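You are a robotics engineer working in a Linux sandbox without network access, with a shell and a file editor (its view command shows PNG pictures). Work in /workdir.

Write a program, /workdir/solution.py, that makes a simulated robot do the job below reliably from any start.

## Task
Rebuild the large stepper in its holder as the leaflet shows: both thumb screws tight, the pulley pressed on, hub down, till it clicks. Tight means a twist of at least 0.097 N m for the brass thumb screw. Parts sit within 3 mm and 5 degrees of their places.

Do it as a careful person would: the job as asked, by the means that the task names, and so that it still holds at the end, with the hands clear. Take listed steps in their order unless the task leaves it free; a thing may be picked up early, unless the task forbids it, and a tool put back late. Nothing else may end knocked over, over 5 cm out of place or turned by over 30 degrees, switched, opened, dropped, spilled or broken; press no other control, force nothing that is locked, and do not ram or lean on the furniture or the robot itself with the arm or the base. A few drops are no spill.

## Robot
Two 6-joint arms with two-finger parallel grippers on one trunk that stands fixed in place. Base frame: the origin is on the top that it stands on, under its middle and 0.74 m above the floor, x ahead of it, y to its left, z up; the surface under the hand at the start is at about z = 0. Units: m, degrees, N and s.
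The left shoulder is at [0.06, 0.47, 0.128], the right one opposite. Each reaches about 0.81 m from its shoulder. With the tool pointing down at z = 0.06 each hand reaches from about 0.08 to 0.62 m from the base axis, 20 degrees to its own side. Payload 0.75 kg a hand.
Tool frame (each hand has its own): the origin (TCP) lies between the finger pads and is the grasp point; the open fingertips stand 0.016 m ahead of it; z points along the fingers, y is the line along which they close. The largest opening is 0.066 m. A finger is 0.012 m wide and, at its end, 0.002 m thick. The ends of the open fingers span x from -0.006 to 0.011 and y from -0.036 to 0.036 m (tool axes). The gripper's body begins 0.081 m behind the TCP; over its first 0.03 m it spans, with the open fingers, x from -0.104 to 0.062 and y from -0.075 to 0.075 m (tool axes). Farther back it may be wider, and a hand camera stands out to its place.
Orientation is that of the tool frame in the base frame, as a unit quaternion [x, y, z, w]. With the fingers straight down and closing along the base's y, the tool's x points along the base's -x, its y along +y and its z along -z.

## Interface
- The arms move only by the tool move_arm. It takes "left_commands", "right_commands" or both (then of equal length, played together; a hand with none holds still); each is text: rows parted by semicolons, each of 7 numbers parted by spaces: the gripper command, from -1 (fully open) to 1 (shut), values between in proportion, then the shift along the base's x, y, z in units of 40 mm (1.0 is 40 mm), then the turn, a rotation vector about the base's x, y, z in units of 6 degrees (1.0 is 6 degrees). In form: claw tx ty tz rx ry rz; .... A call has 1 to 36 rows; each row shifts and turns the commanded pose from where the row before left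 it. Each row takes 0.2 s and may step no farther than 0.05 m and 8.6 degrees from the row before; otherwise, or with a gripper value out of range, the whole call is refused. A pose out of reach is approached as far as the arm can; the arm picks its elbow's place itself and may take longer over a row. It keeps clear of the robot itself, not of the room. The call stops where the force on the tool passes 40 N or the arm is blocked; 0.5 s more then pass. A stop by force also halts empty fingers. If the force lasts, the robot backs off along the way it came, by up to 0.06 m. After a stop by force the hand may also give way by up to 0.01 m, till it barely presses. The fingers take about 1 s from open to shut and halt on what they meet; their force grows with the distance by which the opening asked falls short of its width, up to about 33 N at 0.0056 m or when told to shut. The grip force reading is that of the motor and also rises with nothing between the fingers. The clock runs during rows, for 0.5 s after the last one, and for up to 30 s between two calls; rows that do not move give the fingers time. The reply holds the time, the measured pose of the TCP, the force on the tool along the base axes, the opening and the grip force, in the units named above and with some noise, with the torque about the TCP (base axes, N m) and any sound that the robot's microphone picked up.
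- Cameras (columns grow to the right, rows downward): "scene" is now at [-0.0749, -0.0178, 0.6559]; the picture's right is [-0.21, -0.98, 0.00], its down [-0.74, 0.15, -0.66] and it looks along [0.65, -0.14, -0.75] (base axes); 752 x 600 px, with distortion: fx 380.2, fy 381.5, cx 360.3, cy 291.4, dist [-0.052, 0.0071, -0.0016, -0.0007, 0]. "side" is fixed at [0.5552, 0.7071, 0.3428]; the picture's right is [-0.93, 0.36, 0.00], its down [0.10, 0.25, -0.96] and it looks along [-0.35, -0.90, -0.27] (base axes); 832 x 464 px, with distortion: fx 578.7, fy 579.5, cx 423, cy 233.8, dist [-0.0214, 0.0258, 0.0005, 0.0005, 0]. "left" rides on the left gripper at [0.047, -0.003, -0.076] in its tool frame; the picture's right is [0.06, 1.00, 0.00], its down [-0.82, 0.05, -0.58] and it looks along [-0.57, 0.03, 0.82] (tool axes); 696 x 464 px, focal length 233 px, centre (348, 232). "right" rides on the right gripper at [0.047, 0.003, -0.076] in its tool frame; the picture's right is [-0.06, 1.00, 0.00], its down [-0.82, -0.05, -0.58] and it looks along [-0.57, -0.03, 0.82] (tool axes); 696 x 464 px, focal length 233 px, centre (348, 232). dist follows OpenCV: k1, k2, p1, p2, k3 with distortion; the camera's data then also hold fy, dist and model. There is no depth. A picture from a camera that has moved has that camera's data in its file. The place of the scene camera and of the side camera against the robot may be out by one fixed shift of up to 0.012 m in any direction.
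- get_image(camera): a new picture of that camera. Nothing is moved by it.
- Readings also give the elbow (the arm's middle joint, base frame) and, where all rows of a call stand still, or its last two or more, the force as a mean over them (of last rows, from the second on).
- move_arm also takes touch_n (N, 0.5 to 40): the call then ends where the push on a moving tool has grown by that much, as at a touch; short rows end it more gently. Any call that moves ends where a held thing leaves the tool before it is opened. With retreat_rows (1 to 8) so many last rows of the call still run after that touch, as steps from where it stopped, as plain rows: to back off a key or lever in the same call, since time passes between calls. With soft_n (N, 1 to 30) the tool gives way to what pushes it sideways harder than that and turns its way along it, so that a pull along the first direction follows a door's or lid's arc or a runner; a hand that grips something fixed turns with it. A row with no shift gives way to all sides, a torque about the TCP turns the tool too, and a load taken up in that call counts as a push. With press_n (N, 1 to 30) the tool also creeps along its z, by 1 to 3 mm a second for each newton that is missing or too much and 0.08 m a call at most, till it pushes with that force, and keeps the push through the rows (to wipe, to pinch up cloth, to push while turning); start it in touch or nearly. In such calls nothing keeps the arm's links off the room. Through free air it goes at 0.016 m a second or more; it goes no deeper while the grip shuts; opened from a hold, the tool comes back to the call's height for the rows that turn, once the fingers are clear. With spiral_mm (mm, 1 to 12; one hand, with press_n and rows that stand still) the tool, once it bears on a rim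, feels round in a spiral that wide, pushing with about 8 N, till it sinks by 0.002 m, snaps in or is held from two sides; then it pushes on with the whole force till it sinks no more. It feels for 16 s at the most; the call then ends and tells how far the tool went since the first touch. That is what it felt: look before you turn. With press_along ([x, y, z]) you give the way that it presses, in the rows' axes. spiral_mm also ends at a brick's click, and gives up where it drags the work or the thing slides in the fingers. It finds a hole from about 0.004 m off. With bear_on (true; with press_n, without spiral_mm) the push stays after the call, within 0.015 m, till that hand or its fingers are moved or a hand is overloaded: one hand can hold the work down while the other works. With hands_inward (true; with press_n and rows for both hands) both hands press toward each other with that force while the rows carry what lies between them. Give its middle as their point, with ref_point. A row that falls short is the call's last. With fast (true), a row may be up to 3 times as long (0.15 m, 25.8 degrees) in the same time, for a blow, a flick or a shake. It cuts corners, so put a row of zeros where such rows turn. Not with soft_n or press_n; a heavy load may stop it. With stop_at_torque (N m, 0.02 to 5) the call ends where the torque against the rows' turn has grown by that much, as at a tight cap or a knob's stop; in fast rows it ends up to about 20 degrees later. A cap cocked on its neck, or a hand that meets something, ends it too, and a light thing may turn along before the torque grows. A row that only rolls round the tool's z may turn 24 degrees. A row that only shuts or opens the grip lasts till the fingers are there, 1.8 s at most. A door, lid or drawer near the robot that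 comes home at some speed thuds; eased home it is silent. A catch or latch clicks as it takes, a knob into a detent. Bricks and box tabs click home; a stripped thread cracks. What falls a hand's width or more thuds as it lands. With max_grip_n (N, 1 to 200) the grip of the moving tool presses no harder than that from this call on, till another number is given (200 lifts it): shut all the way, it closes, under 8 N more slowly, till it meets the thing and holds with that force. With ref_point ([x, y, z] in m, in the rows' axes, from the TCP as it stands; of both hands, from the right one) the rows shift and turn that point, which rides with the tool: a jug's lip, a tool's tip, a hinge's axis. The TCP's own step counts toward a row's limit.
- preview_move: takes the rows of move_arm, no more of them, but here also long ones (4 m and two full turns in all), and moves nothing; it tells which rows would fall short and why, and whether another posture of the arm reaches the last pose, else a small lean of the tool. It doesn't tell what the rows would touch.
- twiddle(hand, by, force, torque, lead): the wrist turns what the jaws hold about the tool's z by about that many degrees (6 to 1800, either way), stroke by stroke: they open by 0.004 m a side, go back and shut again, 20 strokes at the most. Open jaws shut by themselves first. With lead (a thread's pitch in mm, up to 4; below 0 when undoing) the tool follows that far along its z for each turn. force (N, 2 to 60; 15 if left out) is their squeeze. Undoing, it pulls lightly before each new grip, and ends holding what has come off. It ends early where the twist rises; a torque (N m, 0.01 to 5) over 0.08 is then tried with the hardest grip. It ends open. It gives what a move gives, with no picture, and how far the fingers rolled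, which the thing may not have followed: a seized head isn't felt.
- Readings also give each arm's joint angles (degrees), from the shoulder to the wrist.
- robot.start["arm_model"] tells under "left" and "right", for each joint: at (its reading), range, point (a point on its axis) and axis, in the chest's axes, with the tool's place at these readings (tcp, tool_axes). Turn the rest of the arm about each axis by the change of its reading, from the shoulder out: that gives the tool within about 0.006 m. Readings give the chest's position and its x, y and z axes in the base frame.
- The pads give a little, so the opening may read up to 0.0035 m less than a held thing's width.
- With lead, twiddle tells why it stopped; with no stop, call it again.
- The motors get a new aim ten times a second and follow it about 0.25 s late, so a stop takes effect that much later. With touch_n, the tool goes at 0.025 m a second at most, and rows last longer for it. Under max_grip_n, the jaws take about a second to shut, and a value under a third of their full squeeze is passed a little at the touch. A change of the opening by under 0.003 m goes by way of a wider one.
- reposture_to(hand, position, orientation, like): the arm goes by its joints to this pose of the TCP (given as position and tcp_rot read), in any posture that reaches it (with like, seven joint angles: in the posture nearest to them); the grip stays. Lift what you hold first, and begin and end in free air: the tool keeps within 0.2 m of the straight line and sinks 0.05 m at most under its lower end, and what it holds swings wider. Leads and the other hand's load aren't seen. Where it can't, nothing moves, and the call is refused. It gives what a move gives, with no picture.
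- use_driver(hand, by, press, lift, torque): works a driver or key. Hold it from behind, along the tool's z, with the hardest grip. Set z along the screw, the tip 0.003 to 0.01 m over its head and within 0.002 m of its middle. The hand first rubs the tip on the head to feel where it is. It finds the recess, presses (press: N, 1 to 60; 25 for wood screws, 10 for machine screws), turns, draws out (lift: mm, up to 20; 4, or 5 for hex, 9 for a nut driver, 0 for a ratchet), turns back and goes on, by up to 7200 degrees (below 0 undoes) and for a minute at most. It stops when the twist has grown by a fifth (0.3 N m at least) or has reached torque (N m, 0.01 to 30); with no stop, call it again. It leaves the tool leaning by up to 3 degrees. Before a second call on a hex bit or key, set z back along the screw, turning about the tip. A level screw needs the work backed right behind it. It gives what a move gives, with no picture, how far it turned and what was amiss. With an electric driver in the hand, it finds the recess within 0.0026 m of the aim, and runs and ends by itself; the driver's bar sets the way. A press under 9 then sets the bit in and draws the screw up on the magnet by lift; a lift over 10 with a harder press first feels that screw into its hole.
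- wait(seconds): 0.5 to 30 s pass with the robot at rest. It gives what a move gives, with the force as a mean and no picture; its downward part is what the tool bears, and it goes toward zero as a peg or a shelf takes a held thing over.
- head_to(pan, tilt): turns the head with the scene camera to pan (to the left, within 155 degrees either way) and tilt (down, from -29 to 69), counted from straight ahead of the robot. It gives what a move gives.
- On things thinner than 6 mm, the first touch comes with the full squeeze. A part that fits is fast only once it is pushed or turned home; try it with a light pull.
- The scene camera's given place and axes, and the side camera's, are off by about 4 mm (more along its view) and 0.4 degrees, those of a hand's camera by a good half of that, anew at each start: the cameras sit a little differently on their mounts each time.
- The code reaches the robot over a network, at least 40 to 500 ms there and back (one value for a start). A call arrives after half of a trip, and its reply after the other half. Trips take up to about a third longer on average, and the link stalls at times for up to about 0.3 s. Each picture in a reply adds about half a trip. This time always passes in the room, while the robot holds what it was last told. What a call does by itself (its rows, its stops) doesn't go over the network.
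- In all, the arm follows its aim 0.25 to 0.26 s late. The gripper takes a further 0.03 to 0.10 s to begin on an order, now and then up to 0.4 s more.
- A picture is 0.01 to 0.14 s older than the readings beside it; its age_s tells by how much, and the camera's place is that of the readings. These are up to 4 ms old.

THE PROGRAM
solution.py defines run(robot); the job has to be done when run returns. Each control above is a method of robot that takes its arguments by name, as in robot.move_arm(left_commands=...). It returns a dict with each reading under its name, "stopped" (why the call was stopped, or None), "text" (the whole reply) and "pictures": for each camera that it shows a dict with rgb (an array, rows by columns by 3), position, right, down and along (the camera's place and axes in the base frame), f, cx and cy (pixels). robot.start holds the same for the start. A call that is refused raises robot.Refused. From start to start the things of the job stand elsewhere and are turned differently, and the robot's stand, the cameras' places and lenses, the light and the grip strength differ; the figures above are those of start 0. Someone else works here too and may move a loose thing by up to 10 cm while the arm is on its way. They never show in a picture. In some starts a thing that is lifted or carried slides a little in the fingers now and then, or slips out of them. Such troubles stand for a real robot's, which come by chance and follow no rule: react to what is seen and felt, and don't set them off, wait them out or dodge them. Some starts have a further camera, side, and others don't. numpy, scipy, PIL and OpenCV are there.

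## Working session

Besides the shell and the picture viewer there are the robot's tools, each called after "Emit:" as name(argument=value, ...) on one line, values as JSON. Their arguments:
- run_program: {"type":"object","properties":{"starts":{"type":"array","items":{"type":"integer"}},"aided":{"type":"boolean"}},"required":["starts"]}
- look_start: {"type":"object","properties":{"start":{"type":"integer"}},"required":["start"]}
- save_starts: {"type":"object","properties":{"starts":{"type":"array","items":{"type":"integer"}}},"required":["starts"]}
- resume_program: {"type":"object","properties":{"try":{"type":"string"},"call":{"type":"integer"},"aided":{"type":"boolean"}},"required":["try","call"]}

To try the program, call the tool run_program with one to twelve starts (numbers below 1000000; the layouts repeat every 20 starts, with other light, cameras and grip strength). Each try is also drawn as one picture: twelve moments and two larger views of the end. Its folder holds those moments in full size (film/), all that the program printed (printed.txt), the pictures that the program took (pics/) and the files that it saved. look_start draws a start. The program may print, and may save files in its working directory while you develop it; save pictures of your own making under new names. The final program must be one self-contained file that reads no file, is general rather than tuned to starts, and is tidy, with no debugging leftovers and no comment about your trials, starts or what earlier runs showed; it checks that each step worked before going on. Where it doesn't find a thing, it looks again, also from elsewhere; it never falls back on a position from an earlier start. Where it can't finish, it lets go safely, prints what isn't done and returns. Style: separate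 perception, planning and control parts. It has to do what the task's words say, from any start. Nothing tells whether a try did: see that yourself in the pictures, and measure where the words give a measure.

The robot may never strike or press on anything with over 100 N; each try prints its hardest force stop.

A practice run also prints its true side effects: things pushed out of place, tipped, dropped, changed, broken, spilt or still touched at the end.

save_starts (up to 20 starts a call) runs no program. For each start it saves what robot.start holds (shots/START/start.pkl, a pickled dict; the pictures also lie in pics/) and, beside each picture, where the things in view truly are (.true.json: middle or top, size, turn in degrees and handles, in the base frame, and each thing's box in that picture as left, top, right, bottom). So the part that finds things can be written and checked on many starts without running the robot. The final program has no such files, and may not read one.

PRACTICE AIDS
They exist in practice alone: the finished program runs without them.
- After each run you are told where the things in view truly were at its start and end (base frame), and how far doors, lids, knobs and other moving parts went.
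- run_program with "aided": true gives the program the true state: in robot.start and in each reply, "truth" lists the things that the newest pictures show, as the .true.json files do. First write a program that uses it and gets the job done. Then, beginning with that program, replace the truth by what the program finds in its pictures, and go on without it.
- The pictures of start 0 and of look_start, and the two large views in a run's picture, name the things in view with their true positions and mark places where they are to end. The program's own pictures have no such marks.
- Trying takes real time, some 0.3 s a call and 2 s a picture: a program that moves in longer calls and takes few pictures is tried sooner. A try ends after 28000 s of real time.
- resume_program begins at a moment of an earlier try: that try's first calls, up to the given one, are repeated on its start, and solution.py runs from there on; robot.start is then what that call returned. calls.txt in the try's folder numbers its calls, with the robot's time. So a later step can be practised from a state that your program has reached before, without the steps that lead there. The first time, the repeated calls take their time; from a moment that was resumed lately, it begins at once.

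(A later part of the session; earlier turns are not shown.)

```bash
cd /workdir; ls; wc -l src/* dev/*; cat src/a_geometry.py src/b_shapes.py
```

```text
dev
pics
runs
shots
solution.py
src
start0
v
     97 src/a_geometry.py
    104 src/b_shapes.py
     48 src/c_kinematics.py
    205 src/d_edges.py
      0 dev/__pycache__
     45 dev/base.py
   4918 dev/err.pkl
     11 dev/err.py
     37 dev/err2.py
     16 dev/fing.py
     37 dev/fing2.py
     23 dev/kin.py
     12 dev/mont.py
     21 dev/ov0.py
     17 dev/ramp.py
     18 dev/ramp2.py
     90 dev/shapefit.py
   5699 total
import itertools
from dataclasses import dataclass, field

import cv2
import numpy as np
from scipy.spatial import ConvexHull, cKDTree
from scipy.spatial.transform import Rotation

# =============================================================================
# Geometry. A pose is a 4x4 matrix; a twist is (shift in m, turn in rad).
# =============================================================================
MM = 1e-3
DEG = np.pi / 180
X, Y, Z = np.eye(3)


def pose(at=(0, 0, 0), axes=None):
    T = np.eye(4)
    T[:3, 3] = at
    if axes is not None:
        T[:3, :3] = axes
    return T


def turn(vector):
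    """The pose that turns about the origin by a rotation vector."""
    return pose(axes=cv2.Rodrigues(np.asarray(vector, float))[0])


def inverse(T):
    return pose(-T[:3, :3].T @ T[:3, 3], T[:3, :3].T)


def carry(T, points):
    return np.asarray(points) @ T[:3, :3].T + T[:3, 3]


def rotation_vector(R):
    return Rotation.from_matrix(R[:3, :3]).as_rotvec()


def from_twist(twist):
    return pose(twist[:3]) @ turn(twist[3:])


def to_twist(T):
    return np.r_[T[:3, 3], rotation_vector(T)]


def cross_matrix(v):
    return np.array([[0, -v[2], v[1]], [v[2], 0, -v[0]], [-v[1], v[0], 0]])


def adjoint(T):
    """Maps a twist given in the frame T to the same twist in T's parent frame."""
    R = T[:3, :3]
    return np.block([[R, cross_matrix(T[:3, 3]) @ R], [np.zeros((3, 3)), R]])


def spread(shift_mm, turn_deg):
    """Covariance of a twist, from standard deviations (one number or three each)."""
    return np.diag(np.r_[np.ones(3) * shift_mm * MM, np.ones(3) * turn_deg * DEG] ** 2)


def unit(v):
    return np.asarray(v) / max(np.linalg.norm(v), 1e-12)


def angle_between(a, b):
    return np.arccos(np.clip(unit(a) @ unit(b), -1, 1))


def swing(a, b):
    """The shortest turn that takes direction a to direction b."""
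    return turn(unit(np.cross(a, b)) * angle_between(a, b))


def yaw_of(T):
    return np.arctan2(T[1, 0] - T[0, 1], T[0, 0] + T[1, 1])


def tilt_of(T):
    return angle_between(T[:3, 2], Z)


def wrap(angle, period=2 * np.pi):
    return (angle + period / 2) % period - period / 2


def standing(x, y, z, yaw=0.0):
    return pose((x, y, z)) @ turn(Z * yaw)


def blend(A, B, share):
    """The pose that share of the straight way from A to B."""
    spin = turn(rotation_vector(B @ inverse(A)) * share)
    return pose(A[:3, 3] + share * (B[:3, 3] - A[:3, 3]), (spin @ A)[:3, :3])


# =============================================================================
# Shapes of the things. Sizes are written in mm; z is a part's axis, from its foot.
# =============================================================================
def circle(radius, centre=(0, 0), count=40):
    """An outline: points, counter-clockwise, and their outward normals."""
    a = (np.arange(count) + 0.5) * 2 * np.pi / count
    normals = np.c_[np.cos(a), np.sin(a)]
    return normals * radius + centre, normals


def rectangle(width, depth, corner=0.0, centre=(0, 0), count=14):
    points, normals = [], []
    half = np.array([width, depth]) / 2 - corner
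    for side in range(4):
        normal = np.round([np.cos(side * np.pi / 2), np.sin(side * np.pi / 2)])
        along = np.array([-normal[1], normal[0]])
        for s in (np.arange(count) + 0.5) * 2 / count - 1:
            points.append((normal + along * s) * half + normal * corner)
            normals.append(normal)
        for a in np.array([15, 45, 75] if corner else []) * DEG:
            outward = normal * np.cos(a) + along * np.sin(a)
            points.append((normal + along) * half + outward * corner)
            normals.append(outward)
    return np.array(points) + centre, np.array(normals)


@dataclass
class Edges:
    """Points on the edges that a camera should see, in a shape's frame."""
    points: np.ndarray
    tangents: np.ndarray
    outward: np.ndarray     # for the rim of a dark hole the way out of it, else zero
    weights: np.ndarray
    curve: np.ndarray       # which edge each point belongs to

    def __getitem__(self, keep):
        return Edges(*(values[keep] for values in vars(self).values()))


class Shape:
    """A rigid thing as upright prisms, with the edges that show in pictures."""

    def __init__(self):
        self.curves, self.walls, self.blocks, self.skin = [], [], [], []

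    def line(self, start, end, count=12, weight=1.0):
        start, end = np.array(start) * MM, np.array(end) * MM
        points = start + np.outer((np.arange(count) + 0.5) / count, end - start)
        self.curves.append((points, np.tile(unit(end - start), (count, 1)), 0 * points, np.full(count, weight)))

    def rim(self, outline, z, weight=1.0, dark=False):
        points, normals = outline
        zero = np.zeros(len(points))
        self.curves.append((np.c_[points, zero + z] * MM, np.c_[-normals[:, 1], normals[:, 0], zero],
                            np.c_[normals, zero] * dark, zero + weight))

    def block(self, outline, low, high):
        """A convex prism that hides what is behind it."""
        points, normals = outline
        faces = np.unique(np.round(normals[::max(1, len(normals) // 16)], 3), axis=0)
        faces = np.vstack([np.c_[faces, np.zeros(len(faces))], Z, -Z])
        corners = np.vstack([np.c_[points, np.full(len(points), z)] for z in (low, high)]) * MM
        self.blocks.append(np.c_[faces, (corners @ faces.T).max(axis=0)])
        self.skin.append(corners)

    def prism(self, outline, low, high, top=1.0, foot=1.0, wall=1.0):
        """A block with its upper rim, lower rim and sides as edges of the given weights."""
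        self.block(outline, low, high)
        for z, weight in ((high, top), (low, foot)):
            if weight:
                self.rim(outline, z, weight)
        if wall:
            count = int(np.clip((high - low) / 2, 3, 16))
            heights = low + (high - low) * (np.arange(count) + 0.5) / count
            self.walls.append((outline[0] * MM, outline[1], heights * MM, wall))

    def edges(self, eye):
        """All edges as seen from the point eye, the outlines of round sides included."""
        curves = list(self.curves)
        for points, normals, heights, weight in self.walls:
            facing = ((eye[:2] - points) * normals).sum(axis=1)
            following = np.roll(facing, -1)
            for side in (facing > 0) & (following <= 0), (facing <= 0) & (following > 0):
                i = int(np.argmax(side))
                share = facing[i] / (facing[i] - following[i]) if side[i] else 0.0
                foot = points[i] + share * (points[(i + 1) % len(points)] - points[i])
                line = np.c_[np.tile(foot, (len(heights), 1)), heights]
                curves.append((line, np.tile(Z, (len(heights), 1)), 0 * line, np.full(len(heights), weight * side[i])))
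        numbers = np.repeat(np.arange(len(curves)), [len(c[0]) for c in curves])
        return Edges(*(np.concatenate(column) for column in zip(*curves)), numbers)

    def hides(self, points, eye, margin):
        """Which points lie behind the shape, grown by margin, as seen from eye."""
        hidden = np.zeros(len(points), bool)
        for planes in self.blocks:
            near = planes[:, :3] @ eye - planes[:, 3] - margin
            far = points @ planes[:, :3].T - planes[:, 3] - margin
            crossing = near / np.where(np.abs(near - far) < 1e-12, 1e-12, near - far)
            enter = np.where(near > 0, np.where(far < 0, crossing, 2.0), 0.0).max(axis=1)
            leave = np.where((near <= 0) & (far > 0), crossing, 1.0).min(axis=1)
            hidden |= enter < leave
        return hiddenwc: dev/__pycache__: Is a directory
```

```bash
cd /workdir; cat src/c_kinematics.py src/d_edges.py
```

```text
# =============================================================================
# Kinematics. Joints: base, shoulder, elbow, forearm roll, wrist pitch, wrist roll.
# =============================================================================
class Linkage:
    """One arm's links, taken from the robot's own model. Both arms count their turns alike."""

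    def __init__(self, model, chest):
        points = np.array(model["point"])
        self.shoulder = points[1] + chest
        upper, fore = points[3] - points[1], points[5] - points[3]
        self.upper, self.fore = np.linalg.norm(upper), np.linalg.norm(fore)
        self.hand = np.linalg.norm(np.array(model["tcp"]) - points[5])
        outward = unit(fore * [1, 1, 0])
        self.crank = np.arctan2(upper @ outward, upper[2]) - model["at"][1] * DEG
        self.limits = np.array(model["range"])[[0, 1, 3, 4, 5, 6]] * DEG

    def frames(self, q):
        """The tool's pose, each joint's axis and a point on each."""
        base = turn(Z * q[0])[:3, :3]
        lean = q[1] + self.crank
        elbow = self.shoulder + base @ np.array([np.sin(lean), 0, np.cos(lean)]) * self.upper
        fore = base @ (turn(Y * (q[1] + q[2])) @ turn(Z * q[3]))[:3, :3]
        wrist = elbow + fore[:, 2] * self.fore
        tool = fore @ (turn(Y * q[4]) @ turn(Z * q[5]))[:3, :3]
        axes = np.array([Z, base[:, 1], base[:, 1], fore[:, 2], fore[:, 1], tool[:, 2]])
        points = np.array([self.shoulder, self.shoulder, elbow, wrist, wrist, wrist])
        return pose(wrist + tool[:, 2] * self.hand, tool), axes, points

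    def forward(self, q):
        return self.frames(q)[0]

    def jacobian(self, q):
        """The tool's twist, in its own frame, for a turn of each joint."""
        T, axes, points = self.frames(q)
        return np.hstack([np.cross(axes, T[:3, 3] - points) @ T[:3, :3], axes @ T[:3, :3]]).T

    def solve(self, T):
        """Joint angles for a pose with the elbow up and the wrist bent down. Out of reach: the arm stretched."""
        x, y, z = T[:3, 3] - T[:3, 2] * self.hand - self.shoulder
        heading, out = np.arctan2(y, x), np.hypot(x, y)
        cosine = (out ** 2 + z ** 2 - self.upper ** 2 - self.fore ** 2) / (2 * self.upper * self.fore)
        bend = np.arccos(np.clip(cosine, -1, 1))
        lean = np.arctan2(out, z) - np.arctan2(self.fore * np.sin(bend), self.upper + self.fore * np.cos(bend))
        W = (turn(Z * heading) @ turn(Y * (lean + bend)))[:3, :3].T @ T[:3, :3]
        return np.array([heading, lean - self.crank, bend + self.crank, np.arctan2(W[1, 2], W[0, 2]),
                         np.arccos(np.clip(W[2, 2], -1, 1)), np.arctan2(W[2, 1], -W[2, 0])])


# =============================================================================
# Perception, part 1: fitting a shape's edges to a picture
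# =============================================================================
class View:
    """A picture as a pinhole camera would take it. `place` is the camera's pose as given."""

    def __init__(self, picture):
        rgb = np.asarray(picture["rgb"])
        self.focal = float(picture["f"])
        self.centre = np.array([picture["cx"], picture["cy"]], float) - 0.5
        if picture.get("dist") is not None:
            rgb = self._undistorted(rgb, picture)
        axes = np.array([picture["right"], picture["down"], picture["along"]]).T
        self.place = pose(picture["position"], Rotation.from_matrix(axes).as_matrix())
        self.rgb = rgb.astype(np.float32)
        grey = self.rgb.mean(axis=2)
        red, green, blue = np.moveaxis(self.rgb, 2, 0)
        colour = [cv2.GaussianBlur(c, (0, 0), 0.9) for c in ((red - blue) * 0.9, (green - (red + blue) / 2) * 0.9)]
        self.tones = np.dstack([cv2.GaussianBlur(grey, (0, 0), 0.6), *colour])
        grain = np.median(np.abs(cv2.Sobel(self.tones[..., 0], cv2.CV_32F, 1, 0) / 8))
        self.faint = 1.2 + 2.0 * grain      # the slope of an edge that counts for half
        self.size = np.array(grey.shape[::-1])

    def _undistorted(self, rgb, picture):
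        given = np.array([[self.focal, 0, self.centre[0]], [0, picture.get("fy", self.focal), self.centre[1]], [0, 0, 1]])
        wanted = given.copy()
        wanted[1, 1] = self.focal
        maps = cv2.initUndistortRectifyMap(given, np.array(picture["dist"], float), None, wanted,
                                           rgb.shape[1::-1], cv2.CV_32FC1)
        return cv2.remap(rgb, *maps, cv2.INTER_CUBIC, borderMode=cv2.BORDER_REPLICATE)

    def project(self, points):
        """Pixels of points given in the camera's frame."""
        points = np.asarray(points)
        return points[..., :2] / np.maximum(points[..., 2:], 1e-3) * self.focal + self.centre

    def ray(self, pixel):
        return unit(np.r_[(np.asarray(pixel) - self.centre) / self.focal, 1])

    def holds(self, pixels, border=3):
        return ((pixels > border) & (pixels < self.size - 1 - border)).all(axis=-1)

    def sample(self, image, pixels):
        pixels = pixels.astype(np.float32)
        return cv2.remap(image, pixels[..., 0], pixels[..., 1], cv2.INTER_LINEAR, borderMode=cv2.BORDER_REPLICATE)


@dataclass
class Trace:
    """The visible edges of a shape, drawn into a picture."""
    edges: Edges
    pixels: np.ndarray
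    normals: np.ndarray     # across the edge, in the picture
    motion: np.ndarray      # pixels moved per twist of the shape, N x 2 x 6
    weights: np.ndarray
    dark: np.ndarray        # true where the picture must get brighter along the normal
    index: np.ndarray


def trace(view, shape, T, screens=()):
    """Draws a shape with pose T in the camera's frame; screens are (shape, pose, margin) that may hide it."""
    eye = inverse(T)[:3, 3]
    edges = shape.edges(eye)
    points = carry(T, edges.points)
    keep = (edges.weights > 0) & (points[:, 2] > 0.02) & view.holds(view.project(points))
    keep[keep] = ~shape.hides(edges.points[keep], eye, -0.25 * MM)
    for screen, place, margin in screens:
        back = inverse(place)
        keep[keep] = ~screen.hides(carry(back, points[keep]), back[:3, 3], margin)
    edges, points = edges[keep], points[keep]
    lens = np.zeros((len(points), 2, 3))
    lens[:, 0, 0] = lens[:, 1, 1] = 1
    lens[:, :, 2] = -points[:, :2] / points[:, 2:]
    lens = lens * (view.focal / points[:, 2, None, None]) @ T[:3, :3]
    along = np.einsum("nij,nj->ni", lens, edges.tangents)
    stretch = np.linalg.norm(along, axis=1) + 1e-9
    normals = np.c_[along[:, 1], -along[:, 0]] / stretch[:, None]
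    side = (np.einsum("nij,nj->ni", lens, edges.outward) * normals).sum(axis=1)
    normals[side < 0] *= -1
    motion = np.concatenate([lens, np.cross(edges.points[:, None], lens)], axis=2)
    pixels = view.project(points)
    weights = edges.weights * np.clip(2.5 * stretch * points[:, 2] / view.focal, 0, 1)
    return Trace(edges, pixels, normals, motion, weights * distinctness(pixels, normals, edges.curve),
                 side != 0, np.flatnonzero(keep))


def distinctness(pixels, normals, curve):
    """Lowers the weight of points that crowd each other or lie next to another, parallel edge."""
    result = np.ones(len(pixels))
    if len(pixels) < 2:
        return result
    i, j = cKDTree(pixels).query_pairs(6.0, output_type="ndarray").T
    gap = pixels[j] - pixels[i]
    rival = ((curve[i] != curve[j]) & (np.abs((normals[i] * normals[j]).sum(axis=1)) > 0.9)
             & (np.abs((gap * normals[i]).sum(axis=1)) < 2.2))
    result[np.r_[i[rival], j[rival]]] = 0.25
    crowd = np.clip(1 - np.linalg.norm(gap, axis=1) / 3, 0, 1) * (curve[i] == curve[j])
    return result / (1 + np.bincount(np.r_[i, j], np.r_[crowd, crowd], len(pixels)))


def edge_candidates(view, drawn, reach, count=4):
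    """The strongest steps of tone across each edge point: their offsets (px) and how sure each is."""
    offsets = np.arange(-reach - 1.0, reach + 1.01, 0.5)
    across = drawn.pixels[:, None] + offsets[None, :, None] * drawn.normals[:, None]
    sideways = drawn.normals[:, None, ::-1] * [1, -1]
    profile = sum(view.sample(view.tones, across + s * sideways) for s in (-1.0, 0.0, 1.0)) / 3
    slope = profile[:, 2:] - profile[:, :-2]
    strength = np.linalg.norm(slope, axis=2)
    strength[drawn.dark] = np.maximum(slope[drawn.dark, :, 0], 0)
    before, here, after = strength[:, :-2], strength[:, 1:-1], strength[:, 2:]
    peak = (here > before) & (here >= after)
    found = offsets[2:-2] + 0.25 * (after - before) / np.maximum(2 * here - before - after, 1e-6) * peak
    sure = peak * here ** 2 / (here ** 2 + view.faint ** 2)
    sure *= np.sqrt(here / np.maximum(here.max(axis=1, keepdims=True), 1e-6))
    best = np.argsort(-sure, axis=1)[:, :count]
    return np.take_along_axis(found, best, 1), np.take_along_axis(sure, best, 1)


@dataclass
class Fit:
    """A shape's pose in the camera's frame, and how well the picture bears it out."""
    T: np.ndarray
    covariance: np.ndarray      # of a twist in the shape's frame, the prior included
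    information: np.ndarray     # the picture's part alone
    support: float              # the share of the visible edges that the picture shows
    visible: float              # the weight of the visible edges
    surprise: float             # distance from the prior, in standard deviations
    pull: np.ndarray = field(default=None, repr=False)      # information times the picture's own offset from T


EDGE_NOISE = 0.8    # px; more than the scatter, since neighbouring points err alike


def fit_edges(view, shape, prior, covariance, start=None, screens=(), reaches=(8, 4, 2.5)):
    """Refines a pose, from start, against the picture and a Gaussian prior."""
    T = prior if start is None else start
    stiffness = np.linalg.inv(covariance)
    information, pull, support, visible = np.zeros((6, 6)), np.zeros(6), 0.0, 0.0
    for reach in reaches:
        drawn = trace(view, shape, T, screens)
        if len(drawn.pixels) < 6:
            support = visible = 0.0
            break
        found, sure = edge_candidates(view, drawn, reach)
        J = np.einsum("ni,nij->nj", drawn.normals, drawn.motion)
        towards_prior = to_twist(inverse(T) @ prior)
        step = np.zeros(6)
        for width in np.geomspace(reach / 2, reach / 5, 7):
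            closeness = sure * np.exp(-0.5 * ((found - (J @ step)[:, None]) / width) ** 2)
            share = closeness / (closeness.sum(axis=1, keepdims=True) + 0.25)
            weights = drawn.weights[:, None] * share / max(EDGE_NOISE, width) ** 2
            information = J.T @ (J * weights.sum(axis=1)[:, None])
            pull = J.T @ (weights * found).sum(axis=1)
            step = np.linalg.solve(information + stiffness, pull + stiffness @ towards_prior)
        T = T @ from_twist(step)
        pull = pull - information @ step
        miss = found - (J @ step)[:, None]
        visible = drawn.weights.sum()
        support = drawn.weights @ (np.sqrt(sure) * np.exp(-0.5 * (miss / 0.7) ** 2)).max(axis=1) / visible
    offset = to_twist(inverse(prior) @ T)
    return Fit(T, np.linalg.inv(information + stiffness), information, support, visible,
               np.sqrt(offset @ stiffness @ offset), pull)


def slope_maps(view):
    """How sure an edge is at each pixel, for eight directions of its normal: any edge, and dark to bright."""
    if not hasattr(view, "slopes"):
        gx, gy = (cv2.Sobel(view.tones, cv2.CV_32F, *order) / 8 for order in ((1, 0), (0, 1)))
        xx, xy, yy = ((a * b).sum(axis=2) for a, b in ((gx, gx), (gx, gy), (gy, gy)))
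        scale = xx + yy + np.float32(2 * view.faint) ** 2
        plain, rising = [], []
        for a in np.arange(8) * np.pi / 8:
            c, s = np.float32(np.cos(a)), np.float32(np.sin(a))
            power = c * c * xx + 2 * c * s * xy + s * s * yy
            plain.append(cv2.GaussianBlur((2 * power - xx - yy) / scale, (0, 0), 0.8))
            rising.append(cv2.GaussianBlur((c * gx[..., 0] + s * gy[..., 0]) / np.sqrt(scale), (0, 0), 0.8))
        view.slopes = np.stack(plain + rising)
    return view.slopes


def search_shifts(view, shape, T, reach, screens=(), step_px=2.0):
    """Slides a shape across the line of sight by up to reach (m). Gives the best score and pose."""
    drawn = trace(view, shape, T, screens)
    if drawn.weights.sum() < 6:
        return 0.0, T
    chosen = np.flatnonzero(drawn.weights > 0.1)
    chosen = chosen[::len(chosen) // 160 + 1]
    sight = unit(T[:3, :3].T @ T[:3, 3])
    first = unit(np.cross(sight, Y if abs(sight[1]) < 0.9 else X))
    basis = np.array([first, np.cross(sight, first)])
    step = step_px * T[2, 3] / view.focal
    ticks = np.arange(-int(reach / step), int(reach / step) + 1) * step
    grid = np.stack(np.meshgrid(ticks, ticks), axis=-1).reshape(-1, 2)
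    shifts = grid[np.linalg.norm(grid, axis=1) <= reach + 1e-9] @ basis
    spots = drawn.pixels[chosen, :, None] + drawn.motion[chosen, :, :3] @ shifts.T
    u, v = (np.clip(spots[:, k] + 0.5, 0, view.size[k] - 1).astype(np.int32) for k in (0, 1))
    direction = np.round(np.arctan2(*drawn.normals[chosen].T[::-1]) / (np.pi / 8)).astype(int) % 16
    dark = drawn.dark[chosen]
    values = slope_maps(view)[(direction % 8 + 8 * dark)[:, None], v, u]
    weights = drawn.weights[chosen]
    scores = (weights * np.where(dark & (direction >= 8), -1, 1)) @ values / weights.sum()
    best = int(np.argmax(scores))
    return float(scores[best]), T @ pose(shifts[best])
```

```bash
cd /workdir; cat dev/base.py dev/mont.py dev/shapefit.py dev/fing2.py; ls runs runs/*|head -80
```

```text
import pickle, time
for f in ('a_geometry','b_shapes','c_kinematics','d_edges'): exec(open(f'/workdir/src/{f}.py').read())
np.set_printoptions(precision=2,suppress=True,linewidth=200)
def down(p,yaw=0,tilt=0): return pose(p)@turn(Z*yaw*DEG)@turn(Y*(180-tilt)*DEG)
def readpose(r,h): return pose(r[h+'_position'],Rotation.from_quat(r[h+'_tcp_rot']).as_matrix())
class Dev:
    def __init__(s,robot):
        s.robot=robot; s.log=[]; s.last=robot.start; st=robot.start
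        s.k={h:Linkage(st['arm_model'][h],np.array([0,0,0.128])) for h in('left','right')}
        s.cmd={h:s.pose(h) for h in s.k}; s.grip={h:-1 for h in s.k}; s.truth={}
        s.note('start',{},st)
    def note(s,name,kw,r,tag=None):
        for t in r.get('truth') or []: s.truth[t['name']]=t
        e=dict(r); e['pictures']={c:{k:v for k,v in p.items() if k!='rgb'} for c,p in r['pictures'].items()}
        e['call']=name; e['kw']=kw; e['tag']=tag; e['n']=len(s.log); e['cmd']=dict(s.cmd)
        if name=='get_image':
            for c,p in r['pictures'].items(): cv2.imwrite('im%03d.png'%e['n'],p['rgb'][...,::-1])
        s.log.append(e)
        if 't' in r: s.last=r
    def call(s,name,tag=None,**kw):
        r=getattr(s.robot,name)(**kw); s.note(name,kw,r,tag); return r
    def pose(s,h): return readpose(s.last,h)
    def q(s,h): return s.k[h].solve(s.pose(h))
    def rows(s,h,poses,step=0.04,ang=8):
        rows=[]; A=s.cmd[h]
        for B in poses:
            d=B[:3,3]-A[:3,3]; w=rotation_vector(B@inverse(A))/DEG
            n=int(max(1,np.ceil(np.linalg.norm(d)/step),np.ceil(np.linalg.norm(w)/ang)))
            rows+=["%.3f %.6f %.6f %.6f %.6f %.6f %.6f"%(s.grip[h],*(d/n/0.04),*(w/n/6))]*n; A=B
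        s.cmd[h]=A
        return rows
    def go(s,h,*poses,tag=None,step=0.04,still=0,**kw):
        rows=s.rows(h,poses,step)+["%.3f 0 0 0 0 0 0"%s.grip[h]]*still
        while rows:
            r=s.call('move_arm',tag,**{h+'_commands':';'.join(rows[:36])},**kw); rows=rows[36:]
        if r['stopped']: print('STOP',r['stopped']); s.cmd[h]=s.pose(h)
        return r
    def goj(s,h,*poses,**kw):
        k=s.k[h]; q0=k.solve(s.cmd[h]); P=[]
        for T in poses:
            q1=k.solve(T); n=int(np.ceil(max(np.abs(q1-q0)/DEG/[4,4,6,7,7,7])))
            P+=[k.forward(q0+(q1-q0)*(i+1)/n) for i in range(n)]; q0=q1
        return s.go(h,*P,step=0.049,**kw)
    def pic(s,c,tag=None): return s.call('get_image',tag,camera=c)
    def save(s): pickle.dump(s.log,open('log.pkl','wb'))
import cv2,numpy as np
def mont(ims,cols,out='/workdir/v/a.png',labels=None):
    h=max(i.shape[0] for i in ims); w=max(i.shape[1] for i in ims)
    rows=-(-len(ims)//cols); M=np.zeros((rows*h,cols*w,3),np.uint8)
    for k,i in enumerate(ims):
        i=i.copy()
        if labels: cv2.putText(i,str(labels[k]),(3,14),0,0.5,(0,0,255),1)
        M[k//cols*h:k//cols*h+i.shape[0],k%cols*w:k%cols*w+i.shape[1]]=i
    cv2.imwrite(out,M)
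def crop(im,u,v,r,z):
    M=np.array([[z,0,z*(r-u)],[0,z,z*(r-v)]],float)
    return cv2.warpAffine(im,M,(int(2*r*z),int(2*r*z)),flags=cv2.INTER_CUBIC)
import sys; sys.path.insert(0,'/workdir/dev')
import pickle
from mont import *
for f in ('a_geometry','b_shapes','d_edges'): exec(open(f'/workdir/src/{f}.py').read())
np.set_printoptions(precision=2,suppress=True,linewidth=200)
def holder(p):
    s=Shape(); s.prism(rectangle(130,110,p['c'],count=22),0,p['h'],foot=0.5,wall=0)
    o,i,g,H,h=p['o'],p['i'],p['g'],p['H'],p['h']; w=o-i; m=(o+i)/2
    for a,b,c in ((w,2*o,(m,0)),(w,2*o,(-m,0)),(2*o,w,(0,m)),(o-g,w,((o+g)/2,-m)),(o-g,w,(-(o+g)/2,-m))): s.block(rectangle(a,b,0,c,count=2),h,H)
    t=p['t']
    for z,pts,wt in ((H,[(g,-o),(o,-o),(o,o),(-o,o),(-o,-o),(-g,-o)],1),(h,[(g,-o),(o,-o),(o,o),(-o,o),(-o,-o),(-g,-o)],1),(h,[(g,-i),(i,-i),(i,i),(-i,i),(-i,-i),(-g,-i)],1),(H,[(g,-t),(t,-t),(t,t),(-t,t),(-t,-t),(-g,-t)],.5)):
        for k,(a,b) in enumerate(zip(pts,pts[1:])): s.line((*a,z),(*b,z),6 if k in(0,4) else 18,wt)
    for sx in(1,-1):
        for z in (h,H): s.line((sx*g,-i,z),(sx*g,-o,z),2,.5)
    return s
def holes(s,p,z):
    for k in(1,-1): s.rim(circle(p['hr'],(k*p['hx'],k*p['hx']*p.get('_sg',1)),16),z,2,dark=True)
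def rear(p):
    s=Shape(); s.prism(rectangle(56.4,56.4,p['c']),0,p['h'],foot=.5); holes(s,p,p['h'])
    s.rim(circle(p['r1']),p['h'],.5); s.rim(circle(p['r2']),p['H'],.5); s.rim(circle(p['r3']),p['h'],1)
    s.prism(rectangle(p['pw'],p['pd'],0,(0,-28.2-p['pd']/2),count=5),p['p0'],p['p1'],foot=.5,wall=0)
    return s
def stator(p):
    s=Shape(); s.prism(rectangle(56.4,56.4,p['c']),0,p['h'],foot=.7); holes(s,p,p['h'])
    s.rim(circle(p['r1']),p['h'])
    return s
def front(p):
    s=Shape(); s.prism(rectangle(56.4,56.4,p['c']),p['z0'],p['h'],foot=.5); holes(s,p,p['h'])
    s.prism(circle(p['r1']),p['h'],p['H'],top=.7,foot=0,wall=0); s.rim(circle(p['r2'],count=20),p['H'],1,dark=True)
    return s
def rotor(p):
    s=Shape()
    for r,a,b in (('rb','_0','b1'),('R','R0','R1'),('rb','u0','u1'),('rc','u1','c1'),('rs','c1','_L')):
        s.prism(circle(p[r],count=32 if p[r]>6 else 12),p[a],p[b])
    return s
MODELS={'motor holder':(holder,dict(c=6,h=12,H=17,o=36,i=29,t=30,g=12),8.5),
 'rear end cap':(rear,dict(c=4,h=15.5,H=18.1,r1=24,r2=21,r3=12.5,z3=16,hr=3,hx=22,pw=18,pd=7,p0=5,p1=12),9.25),
 'wound stator':(stator,dict(c=4,h=40,hr=3,hx=22,r1=24.5,r2=16.5,z2=37),20),
 'front end cap':(front,dict(c=4,z0=2.5,h=18.3,H=20,r1=19,r2=5,hr=3,hx=22),10),
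 'toothed rotor':(rotor,dict(rb=12,_0=0,b1=7,R=16,R0=12,R1=42,u0=47,u1=54,rc=5,c1=65,rs=3.2,_L=85),42.5)}
def views(run,names=None):
    L=pickle.load(open(f'/workdir/runs/{run}/log.pkl','rb')); out=[]
    for e in L:
        if e['call']=='get_image' and (names is None or e['tag'] in names):
            c=dict(list(e['pictures'].values())[0]); c['rgb']=cv2.imread(f'/workdir/runs/{run}/im%03d.png'%e['n'])[...,::-1]
            v=View(c); v.e=e; out.append(v)
    return out
def truth_pose(t,zc):
    T=standing(*t['centre'],t['yaw']*DEG)@pose((0,0,-zc*MM))
    if t['name']=='rear end cap': T=T@pose((0,3.5*MM,0))
    return T
def draw(v,items,z=3,r=None):
    ds=[trace(v,s,T,sc) for s,T,sc in items]; px=np.vstack([d.pixels for d in ds]); c=(px.max(0)+px.min(0))/2
    if r is None: r=(px.max(0)-px.min(0)).max()/2+10; z=250/r
    im=crop((255*(v.rgb[...,::-1]/255)**0.7).astype(np.uint8),*c,r,z)
    for d in ds:
        for p,w in zip(d.pixels,d.weights): cv2.circle(im,tuple(((p-c+r)*z*16).astype(int)),14,(0,255,0) if w>.3 else (0,0,255),-1,cv2.LINE_AA,4)
    return im
def refine(build,p,vs,Ts,its=5,fixed=(),screens=lambda v:()):
    keys=[k for k in p if k[0]!='_' and k not in fixed]; p0=dict(p)
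    for it in range(its):
        s=build(p); n=len(keys); H=np.eye(n)*0.5; b=-0.5*np.array([p[k]-p0[k] for k in keys]); sup=[]
        ss=[build({**p,k:p[k]+0.01}) for k in keys]
        for i,v in enumerate(vs):
            f=fit_edges(v,s,Ts[i],spread(10,10),screens=screens(v),reaches=(5,3) if it<2 else (3,2.5)); Ts[i]=T=f.T; sup.append(f.support)
            d=trace(v,s,T,screens(v)); found,sure=edge_candidates(v,d,4); wd=1.5 if it<3 else .7
            cl=sure*np.exp(-.5*(found/wd)**2); sh=cl/(cl.sum(1,keepdims=True)+.25); w=d.weights*sh.sum(1); r=(sh*found).sum(1)/np.maximum(sh.sum(1),1e-9)
            J=np.einsum('ni,nij->nj',d.normals,d.motion); eye=inverse(T)[:3,3]
            N=len(s.edges(eye).points); A=np.array([(J[:,:3]*(E[d.index]-d.edges.points)).sum(1)/0.01 if len(E)==N else 0*r for E in (q.edges(eye).points for q in ss)]).T
            A[np.abs(A)>30]=0
            P=np.linalg.solve(J.T@(J*w[:,None])+np.eye(6)*1e2,(J*w[:,None]).T); A2=A-J@(P@A); r2=r-J@(P@r)
            H+=A2.T@(A2*w[:,None]); b+=A2.T@(w*r2)
        dx=np.linalg.solve(H,b)
        for k,x in zip(keys,dx): p[k]+=x
    print({k:round(float(x),2) for k,x in p.items()},np.array(sup))
    return p
if __name__=='__main__':
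    ims=[]
    for name in list(MODELS)[:4]:
        build,p,zc=MODELS[name]; vs=views('003_start17',[name]); Ts=[]
        for v in vs:
            t=[t for t in v.e['truth'] if t['name']==name][0]; T0=inverse(v.place)@truth_pose(t,zc)
            if name!='motor holder':
                sc={g:max((search_shifts(v,build({**p,'_sg':g}),T0@turn(Z*a*DEG),0.025) for a in(-4,0,4)),key=lambda x:x[0])[0] for g in(1,-1)}
                if v is vs[0]: p['_sg']=max(sc,key=sc.get)
            s=build(p); sc,T1=max((search_shifts(v,s,T0@turn(Z*a*DEG),0.025) for a in(-4,0,4)),key=lambda x:x[0])
            Ts.append(fit_edges(v,s,T0,spread(10,5),T1,reaches=(10,8,4,2.5)).T)
        print(name); p=refine(build,p,vs,Ts,10)
        ims+=[draw(v,[(build(p),T,())]) for v,T in list(zip(vs,Ts))[-3:]]
    mont(ims,4)
from shapefit import *
def readpose(r,h): return pose(r[h+'_position'],Rotation.from_quat(r[h+'_tcp_rot']).as_matrix())
def fingers(p,op=66.):
    s=Shape(); s.blocks=[]
    for sg in(1,-1):
        y=sg*op/2
        s.line((p['xa'],y,p['zt']),(p['xb'],y,p['zt']),8,2)
        s.line((p['xb']-p['sb']*3,y,p['zt']-3),(p['xb']-p['sb']*55,y,p['zt']-55),30)
        s.line((p['xa']+0.2*2,y+sg*(p['t']+p['so']*2),p['zt']-2),(p['xa']+0.2*35,y+sg*(p['t']+p['so']*35),p['zt']-35),24)
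    return s
p=dict(xa=7.5,xb=-2.5,zt=15,sb=.15,t=1.5,so=.45)
vs=[];Ts=[];T0=[]
for s in range(20):
    st=pickle.load(open(f'../shots/{s}/start.pkl','rb'))
    for h in('left','right'):
        v=View(st['pictures'][h]); vs.append(v); T0.append(inverse(v.place)@readpose(st,h))
Ts=list(T0)
M=inverse(T0[0])
def cov(T):
    A=adjoint(inverse(T)); return A@spread(2,.25)@A.T
keys=list(p)
for it in range(8):
    s=fingers(p); n=len(keys); H=np.eye(n)*.01; b=np.zeros(n); sup=[]; ss=[fingers({**p,k:p[k]+0.001}) for k in keys]; E=[]
    for i,v in enumerate(vs):
        C=cov(T0[i]); f=fit_edges(v,s,T0[i],C,Ts[i],reaches=(12,8,4,2.5)); Ts[i]=T=f.T; sup.append(f.support); E.append(to_twist(T0[i]@inverse(T))/np.r_[[MM]*3,[DEG]*3])
        d=trace(v,s,T); found,sure=edge_candidates(v,d,6); wd=2.5 if it<3 else .8
        cl=sure*np.exp(-.5*(found/wd)**2); sh=cl/(cl.sum(1,keepdims=True)+.25); w=d.weights*sh.sum(1); r=(sh*found).sum(1)/np.maximum(sh.sum(1),1e-9)
        J=np.einsum('ni,nij->nj',d.normals,d.motion); eye=inverse(T)[:3,3]
        A=np.array([(J[:,:3]*(q.edges(eye).points[d.index]-d.edges.points)).sum(1)/0.001 for q in ss]).T
        r=r+J@to_twist(inverse(T0[i])@T)
        Si=np.linalg.inv(np.diag(.64/np.maximum(w,1e-6))+J@C@J.T); H+=A.T@Si@A; b+=A.T@Si@r
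    for k,x in zip(keys,np.linalg.solve(H,b)): p[k]+=x
print(p,np.array(sup)); E=np.array(E); print(E.mean(0),E.std(0),np.abs(E).max(0)); print(np.sqrt(np.diag(f.covariance))/np.r_[[MM]*3,[DEG]*3])
L=pickle.load(open('../runs/005_start9/log.pkl','rb'))
for v in views('005_start9',['fingers']):
    op=L[v.e['n']-1]['left_opening']*1e3; T=T0[18]; f=fit_edges(v,fingers(p,op),T,cov(T),reaches=(12,8,4,2.5)); print(op,'%.2f'%f.support,to_twist(T@inverse(f.T))/np.r_[[MM]*3,[DEG]*3])
print(E[18])
runs:
002_start0
003_start17
004_start10
004_start13
005_start9

runs/002_start0:
calls.txt
film
film.png
log.pkl
pics
printed.txt
solution.py

runs/003_start17:
calls.txt
film
film.png
im003.png
im005.png
im007.png
im009.png
im011.png
im013.png
im015.png
im017.png
im019.png
im021.png
im023.png
im025.png
im027.png
im029.png
im031.png
im033.png
im035.png
im037.png
im039.png
im041.png
im043.png
im045.png
im047.png
im050.png
im052.png
im054.png
im056.png
im058.png
im060.png
im062.png
im064.png
log.pkl
pics
printed.txt
solution.py

runs/004_start10:
calls.txt
film
film.png
im003.png
im005.png
im007.png
im009.png
im011.png
im013.png
im015.png
im017.png
im019.png
im021.png
im023.png
im025.png
im027.png
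im029.png
im031.png
im033.png
im035.png
im038.png
im041.png
im044.png
```

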